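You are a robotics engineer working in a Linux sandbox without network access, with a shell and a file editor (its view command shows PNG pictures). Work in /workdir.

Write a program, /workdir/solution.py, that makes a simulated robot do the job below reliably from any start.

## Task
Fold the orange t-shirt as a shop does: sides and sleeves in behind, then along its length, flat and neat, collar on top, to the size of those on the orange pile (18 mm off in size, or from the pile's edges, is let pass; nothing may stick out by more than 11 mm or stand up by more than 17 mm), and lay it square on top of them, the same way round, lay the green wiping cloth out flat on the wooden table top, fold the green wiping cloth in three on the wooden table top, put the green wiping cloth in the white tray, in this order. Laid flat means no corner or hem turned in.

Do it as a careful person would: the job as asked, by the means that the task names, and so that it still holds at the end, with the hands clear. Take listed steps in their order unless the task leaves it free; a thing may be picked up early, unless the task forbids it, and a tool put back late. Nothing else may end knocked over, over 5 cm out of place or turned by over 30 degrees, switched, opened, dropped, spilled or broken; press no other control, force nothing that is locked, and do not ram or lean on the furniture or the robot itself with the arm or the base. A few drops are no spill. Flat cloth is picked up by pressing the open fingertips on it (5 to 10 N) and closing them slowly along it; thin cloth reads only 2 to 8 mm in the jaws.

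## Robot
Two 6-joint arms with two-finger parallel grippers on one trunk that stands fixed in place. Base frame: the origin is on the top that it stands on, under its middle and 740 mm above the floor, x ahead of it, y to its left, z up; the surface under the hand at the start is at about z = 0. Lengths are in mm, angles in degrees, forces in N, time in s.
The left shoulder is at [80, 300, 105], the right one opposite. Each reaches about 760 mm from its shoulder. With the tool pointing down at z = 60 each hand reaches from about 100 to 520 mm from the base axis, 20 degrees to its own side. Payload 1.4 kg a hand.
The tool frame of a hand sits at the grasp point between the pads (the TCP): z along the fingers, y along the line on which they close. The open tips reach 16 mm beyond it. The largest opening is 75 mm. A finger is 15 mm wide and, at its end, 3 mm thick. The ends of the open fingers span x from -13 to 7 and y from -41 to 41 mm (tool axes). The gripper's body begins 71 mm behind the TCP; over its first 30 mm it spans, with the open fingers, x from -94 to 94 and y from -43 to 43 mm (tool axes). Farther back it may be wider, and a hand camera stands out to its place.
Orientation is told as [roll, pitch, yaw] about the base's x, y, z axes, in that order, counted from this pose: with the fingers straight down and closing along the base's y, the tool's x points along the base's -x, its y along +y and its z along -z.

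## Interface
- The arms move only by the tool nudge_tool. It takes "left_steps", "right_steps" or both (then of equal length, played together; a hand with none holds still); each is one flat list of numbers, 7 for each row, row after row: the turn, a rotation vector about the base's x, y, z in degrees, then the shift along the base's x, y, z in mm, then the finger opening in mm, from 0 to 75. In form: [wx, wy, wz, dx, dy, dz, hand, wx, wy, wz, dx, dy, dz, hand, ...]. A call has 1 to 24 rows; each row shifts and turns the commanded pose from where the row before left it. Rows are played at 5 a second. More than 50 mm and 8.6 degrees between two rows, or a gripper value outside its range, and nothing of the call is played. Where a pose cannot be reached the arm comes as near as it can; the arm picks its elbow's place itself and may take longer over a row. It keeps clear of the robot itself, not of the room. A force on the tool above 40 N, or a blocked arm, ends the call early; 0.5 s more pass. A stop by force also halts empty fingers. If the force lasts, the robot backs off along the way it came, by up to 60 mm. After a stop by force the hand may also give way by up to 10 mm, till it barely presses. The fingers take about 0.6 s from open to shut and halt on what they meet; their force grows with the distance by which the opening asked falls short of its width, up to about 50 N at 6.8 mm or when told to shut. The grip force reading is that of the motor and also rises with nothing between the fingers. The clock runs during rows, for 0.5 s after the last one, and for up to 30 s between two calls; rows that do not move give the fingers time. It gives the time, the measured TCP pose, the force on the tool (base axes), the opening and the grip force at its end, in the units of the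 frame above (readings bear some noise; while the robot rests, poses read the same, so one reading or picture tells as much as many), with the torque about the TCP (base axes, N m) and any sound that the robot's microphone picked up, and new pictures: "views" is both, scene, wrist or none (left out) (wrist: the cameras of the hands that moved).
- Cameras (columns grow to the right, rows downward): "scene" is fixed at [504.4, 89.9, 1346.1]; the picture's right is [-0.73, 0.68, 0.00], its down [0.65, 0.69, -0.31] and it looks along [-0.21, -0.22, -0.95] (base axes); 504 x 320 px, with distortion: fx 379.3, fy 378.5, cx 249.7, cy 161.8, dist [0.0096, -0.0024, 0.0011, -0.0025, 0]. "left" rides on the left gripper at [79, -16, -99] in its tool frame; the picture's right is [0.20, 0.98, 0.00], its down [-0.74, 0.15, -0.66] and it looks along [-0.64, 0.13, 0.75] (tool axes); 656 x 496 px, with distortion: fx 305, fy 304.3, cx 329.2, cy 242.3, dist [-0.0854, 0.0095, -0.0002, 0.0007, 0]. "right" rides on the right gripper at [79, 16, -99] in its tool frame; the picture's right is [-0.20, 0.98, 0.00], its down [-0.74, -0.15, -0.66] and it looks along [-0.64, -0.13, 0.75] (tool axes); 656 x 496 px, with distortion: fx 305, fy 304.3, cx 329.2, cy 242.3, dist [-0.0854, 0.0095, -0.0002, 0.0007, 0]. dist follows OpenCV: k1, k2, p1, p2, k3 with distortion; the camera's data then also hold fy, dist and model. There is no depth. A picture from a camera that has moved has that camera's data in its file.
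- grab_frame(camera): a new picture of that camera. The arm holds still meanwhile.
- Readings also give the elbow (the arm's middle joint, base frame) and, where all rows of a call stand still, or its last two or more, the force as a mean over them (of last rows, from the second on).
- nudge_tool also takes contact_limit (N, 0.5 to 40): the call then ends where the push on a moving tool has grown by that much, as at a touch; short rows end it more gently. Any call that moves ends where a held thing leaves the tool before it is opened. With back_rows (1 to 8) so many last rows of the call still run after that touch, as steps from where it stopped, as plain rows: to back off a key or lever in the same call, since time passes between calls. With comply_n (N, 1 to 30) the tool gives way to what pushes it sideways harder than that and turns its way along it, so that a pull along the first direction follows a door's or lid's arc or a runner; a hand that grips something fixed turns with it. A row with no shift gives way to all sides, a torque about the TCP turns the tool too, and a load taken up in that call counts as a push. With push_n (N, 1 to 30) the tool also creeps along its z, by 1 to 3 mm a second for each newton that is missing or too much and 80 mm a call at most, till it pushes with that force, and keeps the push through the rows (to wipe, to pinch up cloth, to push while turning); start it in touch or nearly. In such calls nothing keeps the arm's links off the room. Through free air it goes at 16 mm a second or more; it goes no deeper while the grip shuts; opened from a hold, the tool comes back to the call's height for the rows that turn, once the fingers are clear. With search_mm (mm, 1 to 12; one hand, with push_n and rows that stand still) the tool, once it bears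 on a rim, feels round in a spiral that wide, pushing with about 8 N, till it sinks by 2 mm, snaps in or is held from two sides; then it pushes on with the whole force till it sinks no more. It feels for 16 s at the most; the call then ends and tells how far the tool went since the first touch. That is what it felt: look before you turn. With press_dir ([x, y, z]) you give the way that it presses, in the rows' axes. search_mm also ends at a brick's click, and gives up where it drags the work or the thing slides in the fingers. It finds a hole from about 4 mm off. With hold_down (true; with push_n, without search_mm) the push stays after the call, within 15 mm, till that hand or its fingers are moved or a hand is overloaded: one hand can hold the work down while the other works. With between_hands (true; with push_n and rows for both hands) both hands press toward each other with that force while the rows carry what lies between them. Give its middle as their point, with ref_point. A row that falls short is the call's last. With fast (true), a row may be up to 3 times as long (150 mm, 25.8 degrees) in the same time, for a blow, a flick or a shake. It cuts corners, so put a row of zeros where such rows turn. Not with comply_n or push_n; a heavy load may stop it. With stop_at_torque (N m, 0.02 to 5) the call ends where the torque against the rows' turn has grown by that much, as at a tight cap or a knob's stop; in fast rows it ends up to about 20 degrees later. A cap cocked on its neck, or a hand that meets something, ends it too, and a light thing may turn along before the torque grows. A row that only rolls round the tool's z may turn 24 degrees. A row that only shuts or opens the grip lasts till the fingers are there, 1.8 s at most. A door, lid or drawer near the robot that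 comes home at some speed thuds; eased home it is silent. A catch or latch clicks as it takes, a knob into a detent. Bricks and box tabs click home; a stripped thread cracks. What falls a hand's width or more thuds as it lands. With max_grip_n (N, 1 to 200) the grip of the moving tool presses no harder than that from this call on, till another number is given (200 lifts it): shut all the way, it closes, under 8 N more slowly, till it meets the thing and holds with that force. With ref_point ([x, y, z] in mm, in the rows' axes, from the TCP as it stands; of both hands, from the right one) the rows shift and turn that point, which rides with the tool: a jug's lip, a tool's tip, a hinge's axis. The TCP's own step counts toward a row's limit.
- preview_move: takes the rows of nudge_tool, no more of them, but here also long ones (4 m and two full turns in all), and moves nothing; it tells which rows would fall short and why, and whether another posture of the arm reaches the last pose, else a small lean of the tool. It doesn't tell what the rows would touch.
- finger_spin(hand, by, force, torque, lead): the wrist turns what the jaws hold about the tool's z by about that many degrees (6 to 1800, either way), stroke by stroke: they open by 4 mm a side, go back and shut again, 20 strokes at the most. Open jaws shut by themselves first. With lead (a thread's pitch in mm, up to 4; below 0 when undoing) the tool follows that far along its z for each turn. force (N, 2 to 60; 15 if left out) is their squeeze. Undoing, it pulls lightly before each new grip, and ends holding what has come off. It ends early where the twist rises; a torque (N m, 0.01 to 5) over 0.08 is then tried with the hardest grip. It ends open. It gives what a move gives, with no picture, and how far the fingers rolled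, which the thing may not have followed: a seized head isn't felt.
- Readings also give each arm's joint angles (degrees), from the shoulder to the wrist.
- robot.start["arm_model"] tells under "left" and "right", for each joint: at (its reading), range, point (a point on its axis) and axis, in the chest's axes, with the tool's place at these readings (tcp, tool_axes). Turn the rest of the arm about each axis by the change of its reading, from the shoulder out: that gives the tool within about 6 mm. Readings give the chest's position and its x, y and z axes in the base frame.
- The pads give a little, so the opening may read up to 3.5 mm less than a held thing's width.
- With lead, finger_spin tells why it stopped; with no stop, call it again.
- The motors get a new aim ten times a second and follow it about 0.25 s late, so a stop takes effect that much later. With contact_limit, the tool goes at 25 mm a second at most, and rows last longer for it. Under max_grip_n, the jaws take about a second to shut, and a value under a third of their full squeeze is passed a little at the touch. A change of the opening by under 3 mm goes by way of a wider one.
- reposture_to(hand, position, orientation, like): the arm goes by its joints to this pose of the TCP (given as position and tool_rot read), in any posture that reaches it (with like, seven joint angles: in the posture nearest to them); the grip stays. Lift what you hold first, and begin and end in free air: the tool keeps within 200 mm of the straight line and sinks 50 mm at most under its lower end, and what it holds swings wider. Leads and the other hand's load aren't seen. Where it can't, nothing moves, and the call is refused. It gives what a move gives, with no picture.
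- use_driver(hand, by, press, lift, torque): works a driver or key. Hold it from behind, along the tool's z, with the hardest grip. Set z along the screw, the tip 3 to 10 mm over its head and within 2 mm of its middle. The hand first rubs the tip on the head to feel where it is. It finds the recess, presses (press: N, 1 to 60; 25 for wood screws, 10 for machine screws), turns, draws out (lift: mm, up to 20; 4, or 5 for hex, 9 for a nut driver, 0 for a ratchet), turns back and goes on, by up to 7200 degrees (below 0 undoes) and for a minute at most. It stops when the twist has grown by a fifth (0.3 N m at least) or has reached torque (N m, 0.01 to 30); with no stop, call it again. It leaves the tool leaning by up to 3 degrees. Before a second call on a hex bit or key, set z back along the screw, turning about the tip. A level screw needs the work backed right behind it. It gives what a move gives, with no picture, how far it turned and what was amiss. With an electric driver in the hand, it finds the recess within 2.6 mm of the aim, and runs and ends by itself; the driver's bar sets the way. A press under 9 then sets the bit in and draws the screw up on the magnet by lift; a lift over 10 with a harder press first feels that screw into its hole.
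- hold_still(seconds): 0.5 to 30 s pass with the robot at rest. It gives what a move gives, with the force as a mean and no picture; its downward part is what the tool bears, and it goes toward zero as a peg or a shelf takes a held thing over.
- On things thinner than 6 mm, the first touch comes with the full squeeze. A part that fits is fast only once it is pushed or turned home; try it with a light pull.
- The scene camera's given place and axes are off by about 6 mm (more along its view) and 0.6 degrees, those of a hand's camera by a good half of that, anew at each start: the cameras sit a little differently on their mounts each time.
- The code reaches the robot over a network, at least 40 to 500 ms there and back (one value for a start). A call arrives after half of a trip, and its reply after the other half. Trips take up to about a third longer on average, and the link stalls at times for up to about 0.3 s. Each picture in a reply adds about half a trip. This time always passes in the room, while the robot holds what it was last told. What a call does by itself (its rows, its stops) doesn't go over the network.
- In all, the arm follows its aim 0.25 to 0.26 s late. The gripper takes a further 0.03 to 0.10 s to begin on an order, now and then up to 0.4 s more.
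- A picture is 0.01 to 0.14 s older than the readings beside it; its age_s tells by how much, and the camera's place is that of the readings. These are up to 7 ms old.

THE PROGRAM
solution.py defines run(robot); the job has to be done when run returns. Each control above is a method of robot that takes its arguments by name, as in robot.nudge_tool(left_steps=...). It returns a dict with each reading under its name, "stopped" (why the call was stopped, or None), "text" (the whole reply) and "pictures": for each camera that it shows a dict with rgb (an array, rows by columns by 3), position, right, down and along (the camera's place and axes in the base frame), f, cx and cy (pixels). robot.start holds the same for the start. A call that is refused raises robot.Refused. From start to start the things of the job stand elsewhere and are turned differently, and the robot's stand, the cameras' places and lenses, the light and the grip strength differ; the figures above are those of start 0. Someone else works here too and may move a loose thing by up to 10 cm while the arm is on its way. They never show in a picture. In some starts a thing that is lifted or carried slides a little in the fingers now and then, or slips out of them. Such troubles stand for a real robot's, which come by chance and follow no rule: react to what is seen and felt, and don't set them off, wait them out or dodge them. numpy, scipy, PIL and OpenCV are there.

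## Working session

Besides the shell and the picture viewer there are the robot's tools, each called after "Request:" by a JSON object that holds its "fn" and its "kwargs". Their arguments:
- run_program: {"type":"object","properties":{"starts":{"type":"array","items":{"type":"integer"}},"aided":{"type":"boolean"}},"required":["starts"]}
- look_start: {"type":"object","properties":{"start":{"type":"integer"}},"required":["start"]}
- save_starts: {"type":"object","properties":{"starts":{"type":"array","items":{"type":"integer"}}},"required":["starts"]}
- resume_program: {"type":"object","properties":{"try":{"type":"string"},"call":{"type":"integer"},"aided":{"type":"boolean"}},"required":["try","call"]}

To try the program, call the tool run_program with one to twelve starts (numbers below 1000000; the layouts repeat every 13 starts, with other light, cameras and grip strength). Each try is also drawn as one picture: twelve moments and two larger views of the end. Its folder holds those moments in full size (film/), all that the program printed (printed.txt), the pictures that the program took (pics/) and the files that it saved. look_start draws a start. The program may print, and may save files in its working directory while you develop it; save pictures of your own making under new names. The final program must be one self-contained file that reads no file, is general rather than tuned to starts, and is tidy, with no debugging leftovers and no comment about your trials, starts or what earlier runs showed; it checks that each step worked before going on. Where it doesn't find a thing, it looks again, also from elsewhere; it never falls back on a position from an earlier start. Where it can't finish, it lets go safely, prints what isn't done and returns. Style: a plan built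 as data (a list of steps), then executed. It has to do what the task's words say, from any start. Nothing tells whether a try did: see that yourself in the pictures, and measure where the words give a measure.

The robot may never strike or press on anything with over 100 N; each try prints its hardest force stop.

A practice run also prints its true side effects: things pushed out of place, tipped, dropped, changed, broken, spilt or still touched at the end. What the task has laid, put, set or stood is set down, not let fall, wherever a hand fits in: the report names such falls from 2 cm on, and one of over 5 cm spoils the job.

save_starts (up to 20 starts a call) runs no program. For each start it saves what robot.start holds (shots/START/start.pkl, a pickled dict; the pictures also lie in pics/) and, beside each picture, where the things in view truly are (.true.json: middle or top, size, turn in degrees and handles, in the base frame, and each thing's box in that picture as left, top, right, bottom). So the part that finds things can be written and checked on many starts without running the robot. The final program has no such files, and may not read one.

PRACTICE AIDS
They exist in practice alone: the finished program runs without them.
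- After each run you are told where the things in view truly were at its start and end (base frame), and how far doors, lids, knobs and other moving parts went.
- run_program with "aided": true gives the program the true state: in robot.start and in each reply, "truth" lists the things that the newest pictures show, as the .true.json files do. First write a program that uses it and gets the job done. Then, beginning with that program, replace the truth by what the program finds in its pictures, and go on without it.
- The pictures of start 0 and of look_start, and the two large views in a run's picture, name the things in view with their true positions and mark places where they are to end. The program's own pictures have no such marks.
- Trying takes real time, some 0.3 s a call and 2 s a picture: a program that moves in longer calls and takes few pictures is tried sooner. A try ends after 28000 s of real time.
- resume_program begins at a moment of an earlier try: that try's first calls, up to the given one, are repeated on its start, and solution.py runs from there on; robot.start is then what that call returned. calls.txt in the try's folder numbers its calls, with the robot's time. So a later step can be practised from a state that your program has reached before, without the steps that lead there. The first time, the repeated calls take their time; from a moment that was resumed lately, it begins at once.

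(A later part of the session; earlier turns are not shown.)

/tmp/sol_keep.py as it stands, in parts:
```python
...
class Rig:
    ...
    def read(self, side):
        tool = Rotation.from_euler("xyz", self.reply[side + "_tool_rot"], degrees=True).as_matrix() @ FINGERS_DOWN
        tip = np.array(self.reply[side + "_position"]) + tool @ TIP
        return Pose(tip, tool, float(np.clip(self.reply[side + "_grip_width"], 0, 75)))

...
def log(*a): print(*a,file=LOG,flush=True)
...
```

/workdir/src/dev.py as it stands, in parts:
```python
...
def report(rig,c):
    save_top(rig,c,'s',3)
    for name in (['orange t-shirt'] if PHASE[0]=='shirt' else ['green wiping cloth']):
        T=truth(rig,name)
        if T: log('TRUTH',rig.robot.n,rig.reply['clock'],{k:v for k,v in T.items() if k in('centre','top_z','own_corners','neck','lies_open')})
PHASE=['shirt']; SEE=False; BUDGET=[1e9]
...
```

Request:
{"fn": "run_program", "kwargs": {"starts": [0,1,2,3,4,5,6,7,8,9,10,11], "aided": true}}

```text
start 0: the program ran to its end; ended at 617 s after 402 calls; force stops 1, the hardest at 40 N; side effects: camp tee on the floor; wiper tray was pushed out of place; picture: runs/023_start0/film.png
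truly, at the start (base frame, mm): orange t-shirt middle [423.0, -229.0, 2.0], its own corners (two of the hem, then the upper outer ends) [[686.0, -51.0, 2.0], [679.0, -416.0, 3.0], [291.0, -501.0, 3.0], [301.0, 48.0, 3.0]], the middle of its top edge [199.0, -225.0, 2.0], 100% lying open; green wiping cloth middle [230.0, -614.0, 20.0], its own corners [[243.0, -724.0, 3.0], [199.0, -675.0, 1.0], [108.0, -598.0, 4.0], [307.0, -653.0, 1.0]], 28% lying open; wooden table top top [340.0, -159.0, 0.0], turned 90.0 degrees; wiper tray top [265.0, 266.0, 4.0], turned 76.0 degrees; white tray middle [265.0, 266.0, 13.0], turned 76.0 degrees; folded orange t-shirt middle [554.0, 129.0, 31.0], turned 83.0 degrees; folded orange t-shirt middle [557.0, 143.0, 10.0], turned 80.0 degrees
truly, at the end (base frame, mm): orange t-shirt middle [746.0, -246.0, -722.0], its own corners (two of the hem, then the upper outer ends) [[816.0, -299.0, -738.0], [779.0, -396.0, -739.0], [736.0, -314.0, -739.0], [836.0, -213.0, -739.0]], the middle of its top edge [613.0, -287.0, -738.0], 28% lying open; green wiping cloth middle [339.0, -699.0, 9.0], its own corners [[200.0, -690.0, 9.0], [437.0, -778.0, 6.0], [445.0, -784.0, -15.0], [204.0, -725.0, 1.0]], 49% lying open; wooden table top top [340.0, -159.0, 0.0], turned 90.0 degrees; wiper tray top [348.0, -687.0, 5.0], turned -18.0 degrees; white tray middle [348.0, -687.0, 13.0], turned -18.0 degrees; folded orange t-shirt middle [554.0, 129.0, 31.0], turned 83.0 degrees; folded orange t-shirt middle [557.0, 143.0, 10.0], turned 80.0 degrees
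Setback in the step 'lay the green cloth out flat': the fingers shut on nothing
Setback in the step 'lay the green cloth out flat': the cloth is not where it was seen
Setback in the step 'lay the green cloth out flat': right hand out of reach, approached as far as the arm can: row 12 (row 12: joint 4 at its end (1 is at the shoulder); short by 31.0 mm and 12.0 degrees)

start 1: the program ran to its end; ended at 541 s after 350 calls; force stops 1, the hardest at 40 N; side effects: camp tee on the floor; wiper is still touched; picture: runs/023_start1/film.png
truly, at the start (base frame, mm): orange t-shirt middle [441.0, -249.0, 2.0], its own corners (two of the hem, then the upper outer ends) [[701.0, -67.0, 2.0], [701.0, -431.0, 3.0], [314.0, -524.0, 3.0], [314.0, 26.0, 3.0]], the middle of its top edge [217.0, -249.0, 2.0], 100% lying open; green wiping cloth middle [142.0, -624.0, 16.0], its own corners [[146.0, -738.0, 1.0], [97.0, -679.0, 1.0], [15.0, -573.0, 1.0], [222.0, -669.0, 1.0]], 29% lying open; wooden table top top [340.0, -159.0, 0.0], turned 90.0 degrees; wiper tray top [258.0, 216.0, 4.0], turned -89.0 degrees; white tray middle [258.0, 216.0, 13.0], turned -89.0 degrees; folded orange t-shirt middle [523.0, 164.0, 31.0], turned 100.0 degrees; folded orange t-shirt middle [520.0, 165.0, 10.0], turned 97.0 degrees
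truly, at the end (base frame, mm): orange t-shirt middle [824.0, -289.0, -719.0], its own corners (two of the hem, then the upper outer ends) [[947.0, -199.0, -738.0], [924.0, -398.0, -738.0], [892.0, -349.0, -735.0], [865.0, -174.0, -739.0]], the middle of its top edge [680.0, -267.0, -729.0], 30% lying open; green wiping cloth middle [501.0, -275.0, 8.0], its own corners [[318.0, -152.0, 1.0], [504.0, -93.0, 34.0], [644.0, -410.0, 41.0], [467.0, -486.0, 1.0]], 82% lying open; wooden table top top [340.0, -159.0, 0.0], turned 90.0 degrees; wiper tray top [258.0, 216.0, 4.0], turned -89.0 degrees; folded orange t-shirt middle [523.0, 164.0, 31.0], turned 100.0 degrees; folded orange t-shirt middle [520.0, 165.0, 10.0], turned 97.0 degrees; white tray middle [258.0, 216.0, 13.0], turned -89.0 degrees
Setback in the step 'lay the green cloth out flat': the green cloth shows no free corner

start 2: the program ran to its end; ended at 683 s after 473 calls; force stops 3, the hardest at 40 N; side effects: camp tee on the floor; wiper is still touched; picture: runs/023_start2/film.png
truly, at the start (base frame, mm): orange t-shirt middle [441.0, -249.0, 2.0], its own corners (two of the hem, then the upper outer ends) [[701.0, -67.0, 2.0], [701.0, -431.0, 3.0], [314.0, -524.0, 3.0], [314.0, 26.0, 3.0]], the middle of its top edge [217.0, -249.0, 2.0], 100% lying open; green wiping cloth middle [171.0, -631.0, 16.0], its own corners [[224.0, -726.0, 1.0], [159.0, -712.0, 1.0], [66.0, -648.0, 1.0], [236.0, -661.0, 3.0]], 27% lying open; wooden table top top [340.0, -159.0, 0.0], turned 90.0 degrees; wiper tray top [258.0, 222.0, 4.0], turned 109.0 degrees; white tray middle [258.0, 222.0, 13.0], turned 109.0 degrees; folded orange t-shirt middle [573.0, 213.0, 31.0],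 turned 93.0 degrees; folded orange t-shirt middle [573.0, 219.0, 10.0], turned 91.0 degrees
truly, at the end (base frame, mm): orange t-shirt middle [877.0, -213.0, -721.0], its own corners (two of the hem, then the upper outer ends) [[691.0, -247.0, -738.0], [732.0, -353.0, -738.0], [994.0, -132.0, -702.0], [749.0, -136.0, -725.0]], the middle of its top edge [1021.0, -100.0, -738.0], 34% lying open; green wiping cloth middle [294.0, -387.0, 12.0], its own corners [[318.0, -357.0, 1.0], [266.0, -212.0, 1.0], [224.0, -381.0, 1.0], [286.0, -575.0, 16.0]], 51% lying open; wooden table top top [340.0, -159.0, 0.0], turned 90.0 degrees; wiper tray top [258.0, 222.0, 4.0], turned 109.0 degrees; white tray middle [258.0, 222.0, 13.0], turned 109.0 degrees; folded orange t-shirt middle [573.0, 213.0, 31.0], turned 93.0 degrees
Setback in the step 'bring the green cloth within reach of both hands': stopped in row 5 (right hand): the force on the tool passed its limit at 40 N (the readings are from after the stop); the commanded pose is now the measured one
Setback in the step 'put the green cloth in the tray': the cloth is not where it was seen
Setback in the step 'put the green cloth in the tray': the cloth is not where it was seen
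Setback in the step 'put the green cloth in the tray': the place for the cloth is not where it was seen
Setback in the step 'put the green cloth in the tray': the cloth is not where it was seen
Setback in the step 'put the green cloth in the tray': the cloth is not where it was seen
Setback in the step 'lay the green cloth out flat': the cloth is not where it was seen
Setback in the step 'lay the green cloth out flat': stopped in row 8 (right hand): the held thing left the tool; the commanded pose is now the measured one
Setback in the step 'lay the green cloth out flat': the cloth is not where it was seen
Setback in the step 'lay the green cloth out flat': the fingers shut on nothing
Setback in the step 'lay the green cloth out flat': the green cloth shows no free corner
Setback in the step 'lay the green cloth out flat': the cloth is not where it was seen
Setback in the step 'lay the green cloth out flat': the cloth is not where it was seen

start 3: the program ran to its end; ended at 520 s after 309 calls; force stops 0; side effects: camp tee on the floor; wiper is still touched; picture: runs/023_start3/film.png
truly, at the start (base frame, mm): orange t-shirt middle [391.0, -249.0, 2.0], its own corners (two of the hem, then the upper outer ends) [[651.0, -67.0, 2.0], [651.0, -431.0, 3.0], [264.0, -524.0, 3.0], [264.0, 26.0, 3.0]], the middle of its top edge [167.0, -249.0, 2.0], 100% lying open; green wiping cloth middle [98.0, -620.0, 20.0], its own corners [[127.0, -715.0, 5.0], [67.0, -678.0, 1.0], [-25.0, -602.0, 4.0], [180.0, -660.0, 1.0]], 23% lying open; wooden table top top [290.0, -159.0, 0.0], turned 90.0 degrees; wiper tray top [240.0, 226.0, 4.0], turned 90.0 degrees; white tray middle [240.0, 226.0, 13.0], turned 90.0 degrees; folded orange t-shirt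 middle [515.0, 91.0, 31.0], turned 91.0 degrees; folded orange t-shirt middle [518.0, 99.0, 10.0], turned 89.0 degrees
truly, at the end (base frame, mm): orange t-shirt middle [838.0, -219.0, -724.0], its own corners (two of the hem, then the upper outer ends) [[866.0, -118.0, -738.0], [903.0, -312.0, -738.0], [905.0, -340.0, -739.0], [708.0, -151.0, -739.0]], the middle of its top edge [674.0, -243.0, -731.0], 33% lying open; green wiping cloth middle [381.0, -350.0, 220.0], its own corners [[328.0, -157.0, 291.0], [390.0, -346.0, 280.0], [385.0, -404.0, 97.0], [369.0, -473.0, 315.0]], 19% lying open; wiper tray top [240.0, 226.0, 4.0], turned 90.0 degrees; folded orange t-shirt middle [515.0, 91.0, 31.0], turned 91.0 degrees; folded orange t-shirt middle [518.0, 99.0, 10.0], turned 89.0 degrees
Setback in the step 'lay the green cloth out flat': right hand out of reach, approached as far as the arm can: row 12 (row 12: joint 4 at its end (1 is at the shoulder); short by 20.0 mm and 6.0 degrees)

start 4: the program ran to its end; ended at 625 s after 382 calls; force stops 2, the hardest at 40 N; side effects: camp tee on the floor; wiper is still touched; picture: runs/023_start4/film.png
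truly, at the start (base frame, mm): orange t-shirt middle [441.0, -249.0, 2.0], its own corners (two of the hem, then the upper outer ends) [[701.0, -67.0, 2.0], [701.0, -431.0, 3.0], [314.0, -524.0, 3.0], [314.0, 26.0, 3.0]], the middle of its top edge [217.0, -249.0, 2.0], 100% lying open; green wiping cloth middle [200.0, -637.0, 19.0], its own corners [[201.0, -751.0, 8.0], [160.0, -697.0, 1.0], [101.0, -624.0, 1.0], [304.0, -678.0, 1.0]], 27% lying open; wooden table top top [340.0, -159.0, 0.0], turned 90.0 degrees; wiper tray top [267.0, 240.0, 4.0], turned -77.0 degrees; white tray middle [267.0, 240.0, 13.0], turned -77.0 degrees; folded orange t-shirt middle [566.0, 133.0, 31.0], turned 94.0 degrees; folded orange t-shirt middle [566.0, 139.0, 10.0], turned 91.0 degrees
truly, at the end (base frame, mm): green wiping cloth middle [553.0, -284.0, 11.0], its own corners [[638.0, -449.0, 59.0], [509.0, -444.0, 1.0], [447.0, -79.0, 4.0], [454.0, -225.0, 19.0]], 56% lying open; wooden table top top [340.0, -159.0, 0.0], turned 90.0 degrees; wiper tray top [267.0, 240.0, 4.0], turned -77.0 degrees; folded orange t-shirt middle [566.0, 133.0, 31.0], turned 94.0 degrees; folded orange t-shirt middle [566.0, 139.0, 10.0], turned 91.0 degrees; white tray middle [267.0, 240.0, 13.0], turned -77.0 degrees
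Setback in the step 'lay the green cloth out flat': stopped in row 3 (left hand): the held thing left the tool; the commanded pose is now the measured one
Setback in the step 'put the green cloth in the tray': the cloth is not where it was seen
Setback in the step 'put the green cloth in the tray': the cloth is not where it was seen
Setback in the step 'put the green cloth in the tray': the cloth is not where it was seen
Setback in the step 'put the green cloth in the tray': the cloth is not where it was seen
Setback in the step 'put the green cloth in the tray': the cloth is not where it was seen
Setback in the step 'lay the green cloth out flat': the cloth is not where it was seen

start 5: the program ran to its end; ended at 540 s after 321 calls; force stops 0; side effects: camp tee on the floor; picture: runs/023_start5/film.png
truly, at the start (base frame, mm): orange t-shirt middle [441.0, -249.0, 2.0], its own corners (two of the hem, then the upper outer ends) [[701.0, -67.0, 2.0], [701.0, -431.0, 3.0], [314.0, -524.0, 3.0], [314.0, 26.0, 3.0]], the middle of its top edge [217.0, -249.0, 2.0], 100% lying open; green wiping cloth middle [137.0, -631.0, 19.0], its own corners [[176.0, -738.0, 6.0], [123.0, -707.0, 1.0], [35.0, -634.0, 1.0], [247.0, -623.0, 1.0]], 27% lying open; wooden table top top [340.0, -159.0, 0.0], turned 90.0 degrees; wiper tray top [290.0, 226.0, 4.0], turned 90.0 degrees; white tray middle [290.0, 226.0, 13.0], turned 90.0 degrees; folded orange t-shirt middle [556.0, 151.0, 31.0], turned 104.0 degrees; folded orange t-shirt middle [554.0, 153.0, 10.0], turned 101.0 degrees
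truly, at the end (base frame, mm): green wiping cloth middle [315.0, -424.0, 8.0], its own corners [[319.0, -280.0, 9.0], [365.0, -258.0, 1.0], [226.0, -390.0, 8.0], [294.0, -555.0, 31.0]], 46% lying open; wooden table top top [340.0, -159.0, 0.0], turned 90.0 degrees; wiper tray top [290.0, 226.0, 4.0], turned 90.0 degrees; white tray middle [290.0, 226.0, 13.0], turned 90.0 degrees; folded orange t-shirt middle [556.0, 151.0, 31.0], turned 104.0 degrees; folded orange t-shirt middle [554.0, 153.0, 10.0], turned 101.0 degrees
Setback in the step 'lay the green cloth out flat': the green cloth shows no free corner

start 6: the program ran to its end; ended at 596 s after 336 calls; force stops 1, the hardest at 40 N; side effects: camp tee on the floor; wiper is still touched; picture: runs/023_start6/film.png
truly, at the start (base frame, mm): orange t-shirt middle [441.0, -249.0, 2.0], its own corners (two of the hem, then the upper outer ends) [[701.0, -67.0, 2.0], [701.0, -431.0, 3.0], [314.0, -524.0, 3.0], [314.0, 26.0, 3.0]], the middle of its top edge [217.0, -249.0, 2.0], 100% lying open; green wiping cloth middle [216.0, -639.0, 17.0], its own corners [[221.0, -756.0, 8.0], [186.0, -708.0, 1.0], [104.0, -635.0, 1.0], [313.0, -668.0, 2.0]], 30% lying open; wooden table top top [340.0, -159.0, 0.0], turned 90.0 degrees; wiper tray top [251.0, 267.0, 4.0], turned -92.0 degrees; white tray middle [251.0, 267.0, 13.0], turned -92.0 degrees; folded orange t-shirt middle [524.0, 190.0, 31.0], turned 86.0 degrees; folded orange t-shirt middle [526.0, 201.0, 10.0], turned 84.0 degrees
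truly, at the end (base frame, mm): green wiping cloth middle [313.0, 31.0, 258.0], its own corners [[311.0, -22.0, 197.0], [305.0, 24.0, 423.0], [275.0, -22.0, 177.0], [289.0, 106.0, 72.0]], 15% lying open; wooden table top top [340.0, -159.0, 0.0], turned 90.0 degrees; wiper tray top [251.0, 267.0, 4.0], turned -92.0 degrees; white tray middle [251.0, 267.0, 13.0], turned -92.0 degrees; folded orange t-shirt middle [524.0, 190.0, 31.0], turned 86.0 degrees; folded orange t-shirt middle [526.0, 201.0, 10.0], turned 84.0 degrees
Setback in the step 'lay the green cloth out flat': the left hand cannot reach the green cloth's tail

start 7: the program ran to its end; ended at 561 s after 371 calls; force stops 0; side effects: camp tee on the floor; wiper is still touched; picture: runs/023_start7/film.png
truly, at the start (base frame, mm): orange t-shirt middle [441.0, -249.0, 2.0], its own corners (two of the hem, then the upper outer ends) [[701.0, -67.0, 2.0], [701.0, -431.0, 3.0], [314.0, -524.0, 3.0], [314.0, 26.0, 3.0]], the middle of its top edge [217.0, -249.0, 2.0], 100% lying open; green wiping cloth middle [178.0, -642.0, 19.0], its own corners [[216.0, -750.0, 1.0], [147.0, -708.0, 1.0], [57.0, -626.0, 1.0], [262.0, -684.0, 1.0]], 28% lying open; wooden table top top [340.0, -159.0, 0.0], turned 90.0 degrees; wiper tray top [290.0, 226.0, 4.0], turned 90.0 degrees; white tray middle [290.0, 226.0, 13.0], turned 90.0 degrees; folded orange t-shirt middle [574.0, 187.0, 31.0], turned 94.0 degrees; folded orange t-shirt middle [573.0, 193.0, 10.0], turned 91.0 degrees
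truly, at the end (base frame, mm): green wiping cloth middle [219.0, -313.0, 235.0], its own corners [[196.0, -172.0, 369.0], [244.0, -412.0, 397.0], [183.0, -425.0, 48.0], [189.0, -194.0, 74.0]], 15% lying open; wooden table top top [340.0, -159.0, 0.0], turned 90.0 degrees; wiper tray top [290.0, 226.0, 4.0], turned 90.0 degrees
Setback in the step 'lay the green cloth out flat': the green cloth shows no free corner

start 8: the program ran to its end; ended at 552 s after 303 calls; force stops 0; side effects: camp tee on the floor; wiper is still touched; picture: runs/023_start8/film.png
truly, at the start (base frame, mm): orange t-shirt middle [401.0, -233.0, 2.0], its own corners (two of the hem, then the upper outer ends) [[662.0, -52.0, 2.0], [659.0, -417.0, 3.0], [272.0, -506.0, 3.0], [276.0, 42.0, 3.0]], the middle of its top edge [177.0, -231.0, 2.0], 100% lying open; green wiping cloth middle [136.0, -647.0, 18.0], its own corners [[155.0, -756.0, 9.0], [110.0, -717.0, 1.0], [3.0, -608.0, 6.0], [206.0, -686.0, 6.0]], 27% lying open; wooden table top top [290.0, -159.0, 0.0], turned 90.0 degrees; wiper tray top [240.0, 226.0, 4.0], turned 90.0 degrees; folded orange t-shirt middle [500.0, 212.0, 31.0], turned 91.0 degrees; folded orange t-shirt middle [502.0, 220.0, 10.0], turned 89.0 degrees; white tray middle [240.0, 226.0, 13.0], turned 90.0 degrees
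truly, at the end (base frame, mm): orange t-shirt middle [863.0, -280.0, -720.0], its own corners (two of the hem, then the upper outer ends) [[886.0, -245.0, -739.0], [967.0, -366.0, -738.0], [890.0, -404.0, -739.0], [788.0, -138.0, -739.0]], the middle of its top edge [706.0, -329.0, -729.0], 30% lying open; green wiping cloth middle [267.0, -366.0, 262.0], its own corners [[313.0, -534.0, 121.0], [297.0, -306.0, 56.0], [213.0, -195.0, 364.0], [252.0, -412.0, 423.0]], 16% lying open; wooden table top top [290.0, -159.0, 0.0], turned 90.0 degrees; wiper tray top [240.0, 226.0, 4.0], turned 90.0 degrees
Setback in the step 'lay the green cloth out flat': the green cloth shows no free corner

start 9: the program ran to its end; ended at 562 s after 345 calls; force stops 0; side effects: camp tee on the floor; wiper is still touched; picture: runs/023_start9/film.png
truly, at the start (base frame, mm): orange t-shirt middle [391.0, -249.0, 2.0], its own corners (two of the hem, then the upper outer ends) [[651.0, -67.0, 2.0], [651.0, -431.0, 3.0], [264.0, -524.0, 3.0], [264.0, 26.0, 3.0]], the middle of its top edge [167.0, -249.0, 2.0], 100% lying open; green wiping cloth middle [108.0, -633.0, 19.0], its own corners [[140.0, -733.0, 1.0], [83.0, -700.0, 1.0], [9.0, -638.0, 3.0], [177.0, -663.0, 3.0]], 27% lying open; wooden table top top [290.0, -159.0, 0.0], turned 90.0 degrees; wiper tray top [240.0, 226.0, 4.0], turned 90.0 degrees; folded orange t-shirt middle [502.0, 145.0, 31.0], turned 99.0 degrees; white tray middle [240.0, 226.0, 13.0], turned 90.0 degrees; folded orange t-shirt middle [499.0, 147.0, 10.0], turned 97.0 degrees
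truly, at the end (base frame, mm): orange t-shirt middle [842.0, -273.0, -717.0], its own corners (two of the hem, then the upper outer ends) [[922.0, -287.0, -738.0], [919.0, -323.0, -738.0], [871.0, -413.0, -739.0], [867.0, -155.0, -739.0]], the middle of its top edge [671.0, -319.0, -723.0], 28% lying open; green wiping cloth middle [293.0, -501.0, 12.0], its own corners [[222.0, -505.0, 1.0], [258.0, -534.0, 13.0], [217.0, -417.0, 11.0], [381.0, -338.0, 1.0]], 36% lying open; wooden table top top [290.0, -159.0, 0.0], turned 90.0 degrees; wiper tray top [240.0, 226.0, 4.0], turned 90.0 degrees; white tray middle [240.0, 226.0, 13.0], turned 90.0 degrees; folded orange t-shirt middle [502.0, 145.0, 31.0], turned 99.0 degrees; folded orange t-shirt middle [499.0, 147.0, 10.0], turned 97.0 degrees
Setback in the step 'lay the green cloth out flat': stopped in row 6 (right hand): the held thing left the tool; the commanded pose is now the measured one
Setback in the step 'lay the green cloth out flat': the green cloth shows no free corner
Setback in the step 'lay the green cloth out flat': the green cloth shows no free corner
Setback in the step 'lay the green cloth out flat': stopped in row 9 (right hand): the held thing left the tool; the commanded pose is now the measured one
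Setback in the step 'lay the green cloth out flat': the green cloth shows no free corner

start 10: the program ran to its end; ended at 554 s after 313 calls; force stops 0; side effects: camp tee on the floor; wiper is still touched; picture: runs/023_start10/film.png
truly, at the start (base frame, mm): orange t-shirt middle [441.0, -249.0, 2.0], its own corners (two of the hem, then the upper outer ends) [[701.0, -67.0, 2.0], [701.0, -431.0, 3.0], [314.0, -524.0, 3.0], [314.0, 26.0, 3.0]], the middle of its top edge [217.0, -249.0, 2.0], 100% lying open; green wiping cloth middle [175.0, -628.0, 16.0], its own corners [[197.0, -733.0, 1.0], [140.0, -693.0, 1.0], [45.0, -611.0, 1.0], [254.0, -658.0, 1.0]], 30% lying open; wooden table top top [340.0, -159.0, 0.0], turned 90.0 degrees; wiper tray top [290.0, 226.0, 4.0], turned 90.0 degrees; white tray middle [290.0, 226.0, 13.0], turned 90.0 degrees; folded orange t-shirt middle [552.0, 226.0, 31.0], turned 97.0 degrees; folded orange t-shirt middle [550.0, 230.0, 10.0], turned 94.0 degrees
truly, at the end (base frame, mm): green wiping cloth middle [360.0, -370.0, 212.0], its own corners [[418.0, -549.0, 237.0], [460.0, -441.0, 81.0], [329.0, -348.0, 141.0], [289.0, -223.0, 250.0]], 21% lying open; wooden table top top [340.0, -159.0, 0.0], turned 90.0 degrees; wiper tray top [290.0, 226.0, 4.0], turned 90.0 degrees
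Setback in the step 'lay the green cloth out flat': right hand out of reach, approached as far as the arm can: row 14 (row 14: joint 4 at its end (1 is at the shoulder); short by 10.0 mm and 3.0 degrees)
Setback in the step 'lay the green cloth out flat': the green cloth shows no free corner

start 11: the program ran to its end; ended at 551 s after 299 calls; force stops 0; side effects: camp tee on the floor; wiper is still touched; picture: runs/023_start11/film.png
truly, at the start (base frame, mm): orange t-shirt middle [441.0, -249.0, 2.0], its own corners (two of the hem, then the upper outer ends) [[701.0, -67.0, 2.0], [701.0, -431.0, 3.0], [314.0, -524.0, 3.0], [314.0, 26.0, 3.0]], the middle of its top edge [217.0, -249.0, 2.0], 100% lying open; green wiping cloth middle [232.0, -627.0, 16.0], its own corners [[232.0, -738.0, 1.0], [195.0, -689.0, 1.0], [113.0, -564.0, 1.0], [323.0, -657.0, 4.0]], 30% lying open; wooden table top top [340.0, -159.0, 0.0], turned 90.0 degrees; wiper tray top [290.0, 226.0, 4.0], turned 90.0 degrees; white tray middle [290.0, 226.0, 13.0], turned 90.0 degrees; folded orange t-shirt middle [548.0, 145.0, 31.0], turned 94.0 degrees; folded orange t-shirt middle [547.0, 151.0, 10.0], turned 92.0 degrees
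truly, at the end (base frame, mm): orange t-shirt middle [817.0, -244.0, -721.0], its own corners (two of the hem, then the upper outer ends) [[952.0, -109.0, -738.0], [865.0, -372.0, -739.0], [854.0, -352.0, -739.0], [866.0, -179.0, -739.0]], the middle of its top edge [689.0, -239.0, -730.0], 33% lying open; green wiping cloth middle [340.0, -231.0, 219.0], its own corners [[351.0, -364.0, 361.0], [326.0, -153.0, 373.0], [313.0, -98.0, 39.0], [362.0, -327.0, 38.0]], 11% lying open; wooden table top top [340.0, -159.0, 0.0], turned 90.0 degrees; wiper tray top [290.0, 226.0, 4.0], turned 90.0 degrees
Setback in the step 'lay the green cloth out flat': the green cloth shows no free corner
```

```bash
cd /workdir; python3 /tmp/gl.py 023 0 1 2 3 4 5 6 7 8 9 10 11 | cut -c1-1500
```

```text
0 [.28] L10 t148 mr mr mr mr !the fingers shut [.27] L62 t365 t366 t315 t359 !the cloth is not [.53] L116 t352 t384 + w382 <.61> +k !right hand out o w152 [.27] L173 t226 t393 + w380 <.52> mr +k w322 <.83> mr +k w217 [.82] L259 - w173 [.97] L275 + w185 [.92] L291 - w197 [.96] FOLD307 [.39] TOW328 [.39] TRAY332 [.53] L374 t308 mr mr

1 [.29] L10 t407 + w382 <.56> +k w195 [.76] L51 - w210 [.98] L68 + w183 [.99] L83 - w200 [.98] FOLD99 [.36] TOW119 [.36] TRAY123 ml |ENDok| [.17] L169 t365 t379 t364 t325 + w297 <.51> +k w312 <.33> +k w306 [.3] L269 t328 t394 + w373 <.53> +k w341 <.72> !the green cloth  [.74] L337 +

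2 [.27] L10 t409 + w380 <.58> mr + w195 [.99] FOLD60 [.34] TOW81 !force [.34] TOW87 [.34] TRAY91 !the cloth is not [.34] TRAY106 !the cloth is not [.34] TRAY121 !the place for th [.34] TRAY134 !the cloth is not [.34] TRAY149 !the cloth is not |END| [.34] L172 t401 !the cloth is not [.47] L190 + w373 <.37> mr mr mr + !slip w379 [.21] L259 t399 !the cloth is not [.56] L277 ml ml ml ml !the fingers shut [.54] L312 t360 t369 ml ml + w373 <.29> !the green cloth  [.29] L371 t367 t382 !the cloth is not [.58] L408 t378 t376 !the cloth is not [.59] L438 t370 t315 t364

3 [.23] L10 t333 t413 ml + w371 <.54> +k w301 <.68> +k w383 [.53] L89 t330 t390 + w377 <.75> +k w375 <.46> +k w328 [.38] L167 t429 + w397 <.6> +k w221 [.91] L208 - w197 [.99] L224 ml + !right hand out o w194 [.27] L250 t256 t275 t363 + w376 <.54> +k

4 [.27] L10 t321 t420 ml + !slip [.41] L54 t421 + w380 <.43> +k w174 [.83] L94 + w152 [.86] L110 - w203 [.99] L126 + w217 [.92] L147 - w187 [.96] L162 + w187 [.92] L177 - w201 [.99] FOLD193 [.38] TOW216 [.37] TRAY220 !the cloth is not [.37] TRAY235 !the cloth is not [.37] TRAY250 !the cloth is not [.37] TRAY265 !the cloth is not [.37] TRAY280 !the cloth is not |END| [.37] L303 t252 t311 t373 ml ml !the cloth is not [.43] L359 t407 +

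5 [.27] L10 t383 mr t393 + w375 <.62> +k w335 <.43> !the green cloth  [.44] L76 t331 t370 + w382 <.46> +k w212 [.74] L132 + w157 [.9] L147 - w213 [.99] FOLD164 [.38] TOW183 [.39] TRAY187 |ENDok| [.18] L224 t260 t238 t353 + w365 <.64> +k w324 <.8> +k w380 [.47] L309 t319

6 [.3] L10 t337 t415 ml + w370 <.51> +k w214 [.39] L71 t374 t377 t362 t373 !the left hand ca [.43] L130 t391 t359 t397 + w370 <.58> +k w232 [.41] L197 t357 t352 t390 + w379 <.56> +k w219 [.43] L263 t199 t397 + w375 <.53> +k w234 [.55] L327

7 [.28] L10 t375 t377 + w381 <.6> mr +k w329 <.42> +k w379 [.3] L91 t233 t359 t351 + w363 <.57> mr +k w314 <.4> +k w357 [.33] L194 t326 t370 + w377 <.49> +k w305 <.35> +k w350 [.34] L275 t382 t380 + w383 <.59> mr +k w305 <.76> !the green cloth  [.77] L342 + w321 <.97> +k

8 [.27] L10 t406 + w375 <.36> !the green cloth  [.36] L41 t205 t398 + w371 <.52> + w194 [.34] L104 t214 t373 + w369 <.51> + w320 <.69> + w364 [.48] L187 t384 t372 + w379 <.49> + w181 [.8] L241 + w179 [.82] L258 + w171 [.81] L274 + w126 [.93] L291 +

9 [.27] L10 !slip [.25] L22 t295 t371 + w362 <.49> !the green cloth  [.51] L68 + w280 <.63> +k w340 <.37> !the green cloth  [.39] L110 t419 + w378 <.59> +k w320 <.44> +k w376 [.3] L169 t386 + w381 <.57> +k w331 <.42> +k w378 [.27] L232 !slip [.39] L245 t359 t350 t339 + w353 <.48> +k w324 <.32> !the green cloth  [.34] L322 t242

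10 [.3] L10 t335 t381 + w370 <.59> +k w216 [.77] L64 + !right hand out o w168 [.2] L82 t224 t419 + w393 <.55> +k w204 [.43] L142 t201 t387 + w365 <.34> !the green cloth  [.35] L193 t369 mr t382 + w373 <.52> +k w338 <.67> +k w376 [.31] L274 t404 + w383 <.57> +k

11 [.3] L10 t339 mr t381 + w375 <.58> +k w311 <.42> !the green cloth  [.45] L74 + w367 <.3> +k w292 <.25> +k w360 [.31] L133 t377 t288 t392 + w383 <.41> +k w173 [.79] L198 + w158 [.88] L212 - w197 [.96] L228 + w197 [.9] L244 + w202 [.9] L260 - w202 [.97] L276 + w195 [.89] L291 +
```

```bash
cd /workdir; cat tools/phase.py; cat /tmp/gl.py
```

```text
import sys,glob,re,os
from PIL import Image, ImageDraw
# phase.py RUN shirt|green W COLS box starts...
run,ph,w,cols=sys.argv[1],sys.argv[2],int(sys.argv[3]),int(sys.argv[4]); x0,x1,y0,y1=map(float,sys.argv[5].split(','))
box=[int(v/1.5) for v in (450-y1,760-x1,450-y0,760-x0)]; h=int(w*(box[3]-box[1])/(box[2]-box[0])); cells=[]
skip=int(os.environ.get('SKIP',0)); mx=int(os.environ.get('MAX',99))
for s in sys.argv[6:]:
    d=f'/workdir/runs/{run}_start{s}'; t=open(d+'/log.txt').read()
    m=re.search(r'STEP lay the green cloth out flat call (\d+)',t); g=int(m.group(1)) if m else 9999
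    m=re.search(r'STEP '+os.environ.get('FROM','')+r'.*? call (\d+)',t); f0=int(m.group(1)) if m else 0
    fs=[f for f in sorted(glob.glob(d+'/top_*.png')) if (int(f.split('top_')[1][:3])>=g)==(ph=='green') and int(f.split('top_')[1][:3])>=f0][skip:skip+mx]
    cells+=fs+[None]*(-len(fs)%cols)
W=Image.new('RGB',(w*cols,h*(len(cells)//cols)))
for k,f in enumerate(cells):
    if f:
        im=Image.open(f).crop(box).resize((w,h),Image.LANCZOS)
        ImageDraw.Draw(im).text((3,3),f.split('/')[-2][9:]+' '+f.split('/')[-1][4:-4],fill=(0,0,255)); W.paste(im,(w*(k%cols),h*(k//cols)))
W.save('/workdir/v/a.png'); print(W.size)
import sys,re
run=sys.argv[1]
for s in sys.argv[2:]:
    L=open(f'/workdir/runs/{run}_start{s}/log.txt').read().split('ROUND',1)
    if len(L)<2: continue
    out=[];lo='';tr=0
    for l in L[1].splitlines():
        if l.startswith('TRUTH'): m=re.search(r"lies_open': ([\d.]+)",l); lo=m.group(1)[1:] if m and m.group(1)[0]=='0' else '1'
        elif l.startswith('STEP'): out.append(f"[{lo}] "+{'lay':'L','fold':'FOLD','bring':'TOW','put':'TRAY'}[l.split()[1]]+l.split('call ')[1].split()[0])
        elif l.startswith('tail'): out.append('t'+l.split()[-1])
        elif l.startswith('way'): out.append(('+' if l.split()[1]=='1' else '-')+('k' if l.endswith("['right']") else ''))
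        elif l.startswith('next'): out.append('<'+lo+'>')
        elif l.startswith('taut'): tr=l.split()[2]
        elif ' free ' in l and tr: out.append('w'+tr); tr=0
        elif l.startswith('MISS'): out.append('m'+''.join(x[0] for x in re.findall('left|right',l)))
        elif l.startswith('SETBACK'): out.append('!'+('arms' if 'other arm' in l else 'slip' if 'slipped' in l or 'left the tool' in l else 'force' if 'force' in l else l[8:24]))
        elif l.startswith('LEFT'): out.append('|END'+('ok' if '[]' in l else '')+'|')
    print(s,' '.join(out)); print()
```

```bash
cd /workdir; MAX=24 python3 tools/phase.py 023 green 250 8 0,760,-760,200 7
```

```text
(2000, 591)
```

View /workdir/v/a.png

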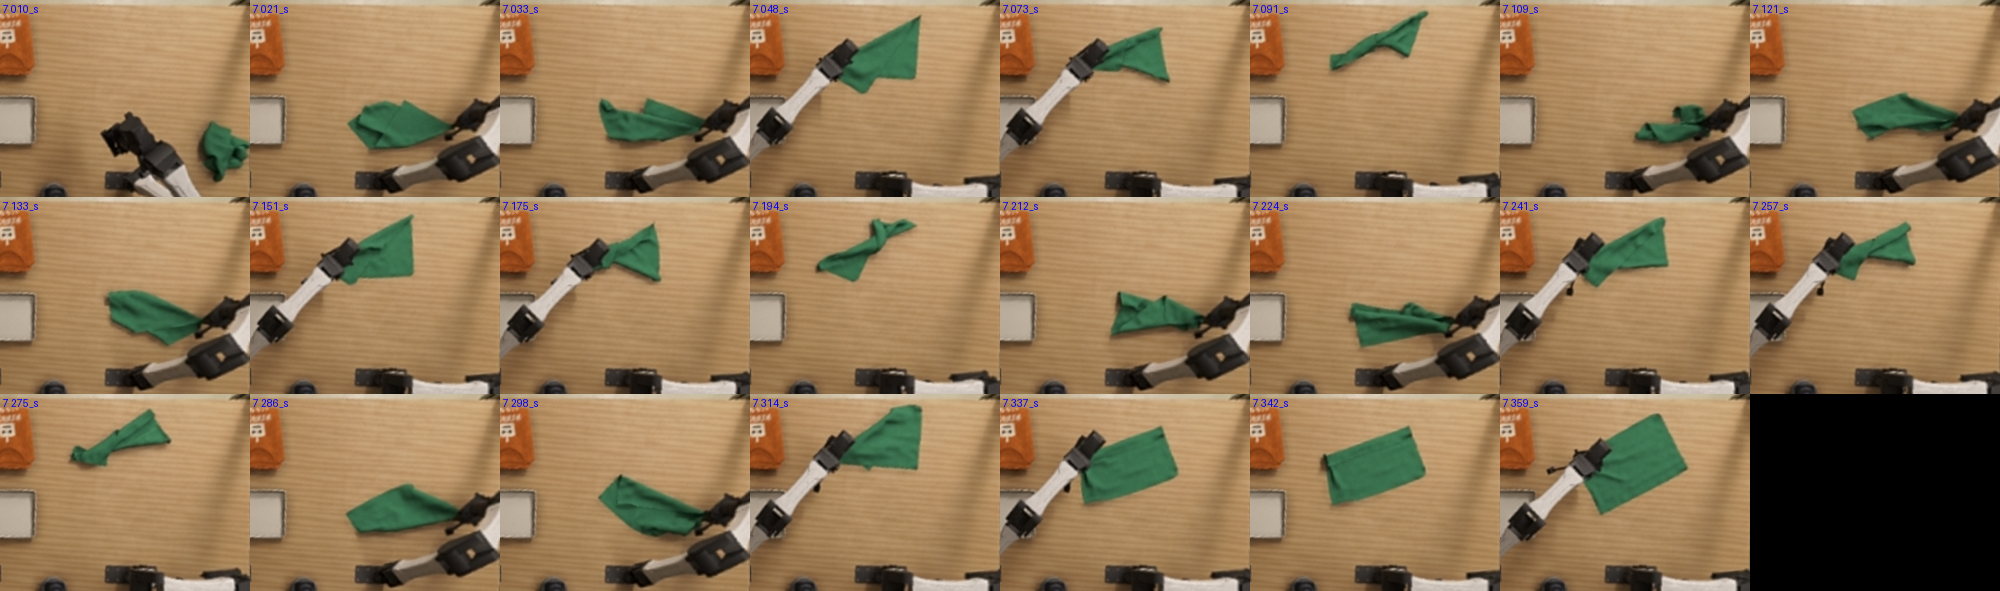

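```bash
cd /workdir; cat > tools/keep.py <<'E'
import sys,glob,re,os,ast
import numpy as np
from PIL import Image, ImageDraw
# keep.py RUN W starts... : for each chain of keep-holds show the pictures with true corners
run,w=sys.argv[1],int(sys.argv[2]); x0,x1,y0,y1=200,760,-620,0
box=[int(v/1.5) for v in (450-y1,760-x1,450-y0,760-x0)]; h=int(w*(box[3]-box[1])/(box[2]-box[0])); rows=[]
for s in sys.argv[3:]:
    d=f'/workdir/runs/{run}_start{s}'; L=open(d+'/log.txt').read().splitlines()
    chain=[];T=None;pend=False;wd=''
    for l in L:
        if l.startswith('taut'): wd=l.split()[2]
        if l.startswith('TRUTH'):
            n=int(l.split()[1]); T=(n,ast.literal_eval(l[l.index('{'):]))
        if l.startswith('next'): chain.append([s,T,wd,None]); pend=True
        if l.startswith('took'): chain[-1][3]=ast.literal_eval(l[5:])
        if l.startswith('STEP') and pend:
            chain.append([s,T,wd,None]); rows.append(chain); chain=[]; pend=False
cols=int(os.environ.get('COLS',3)); per=3
rows=rows[int(os.environ.get('SKIP',0)):][:int(os.environ.get('MAX',99))]
W=Image.new('RGB',(w*per*cols+10*cols,h*(-(-len(rows)//cols))))
for k,ch in enumerate(rows):
    for j,(s,(n,T),wd,took) in enumerate(ch[:3]):
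        f=glob.glob(f'/workdir/runs/{run}_start{s}/top_{n:03d}_*.png')[0]
        im=Image.open(f).crop(box).resize((w,h),Image.LANCZOS); D=ImageDraw.Draw(im)
        D.text((3,3),f'{s} {n} w{wd} {T.get("lies_open")}',fill=(0,0,255))
        P=lambda p:((y1-p[1])/(y1-y0)*w,(x1-p[0])/(x1-x0)*h)
        for i,c in enumerate(T.get('own_corners',[])):
            x,y=P(c); D.ellipse([x-2,y-2,x+2,y+2],fill=(255,0,0)); D.text((x+3,y-5),'ABCD'[i],fill=(255,255,0))
        if took: x,y=P(took); D.ellipse([x-6,y-6,x+6,y+6],outline=(0,0,255))
        W.paste(im,((w*per+10)*(k%cols)+w*j,h*(k//cols)))
W.save('/workdir/v/a.png'); print(W.size,len(rows))
E
MAX=18 python3 tools/keep.py 023 220 0 1 3 4 5 6 7
```

```text
(2010, 1188) 18
```

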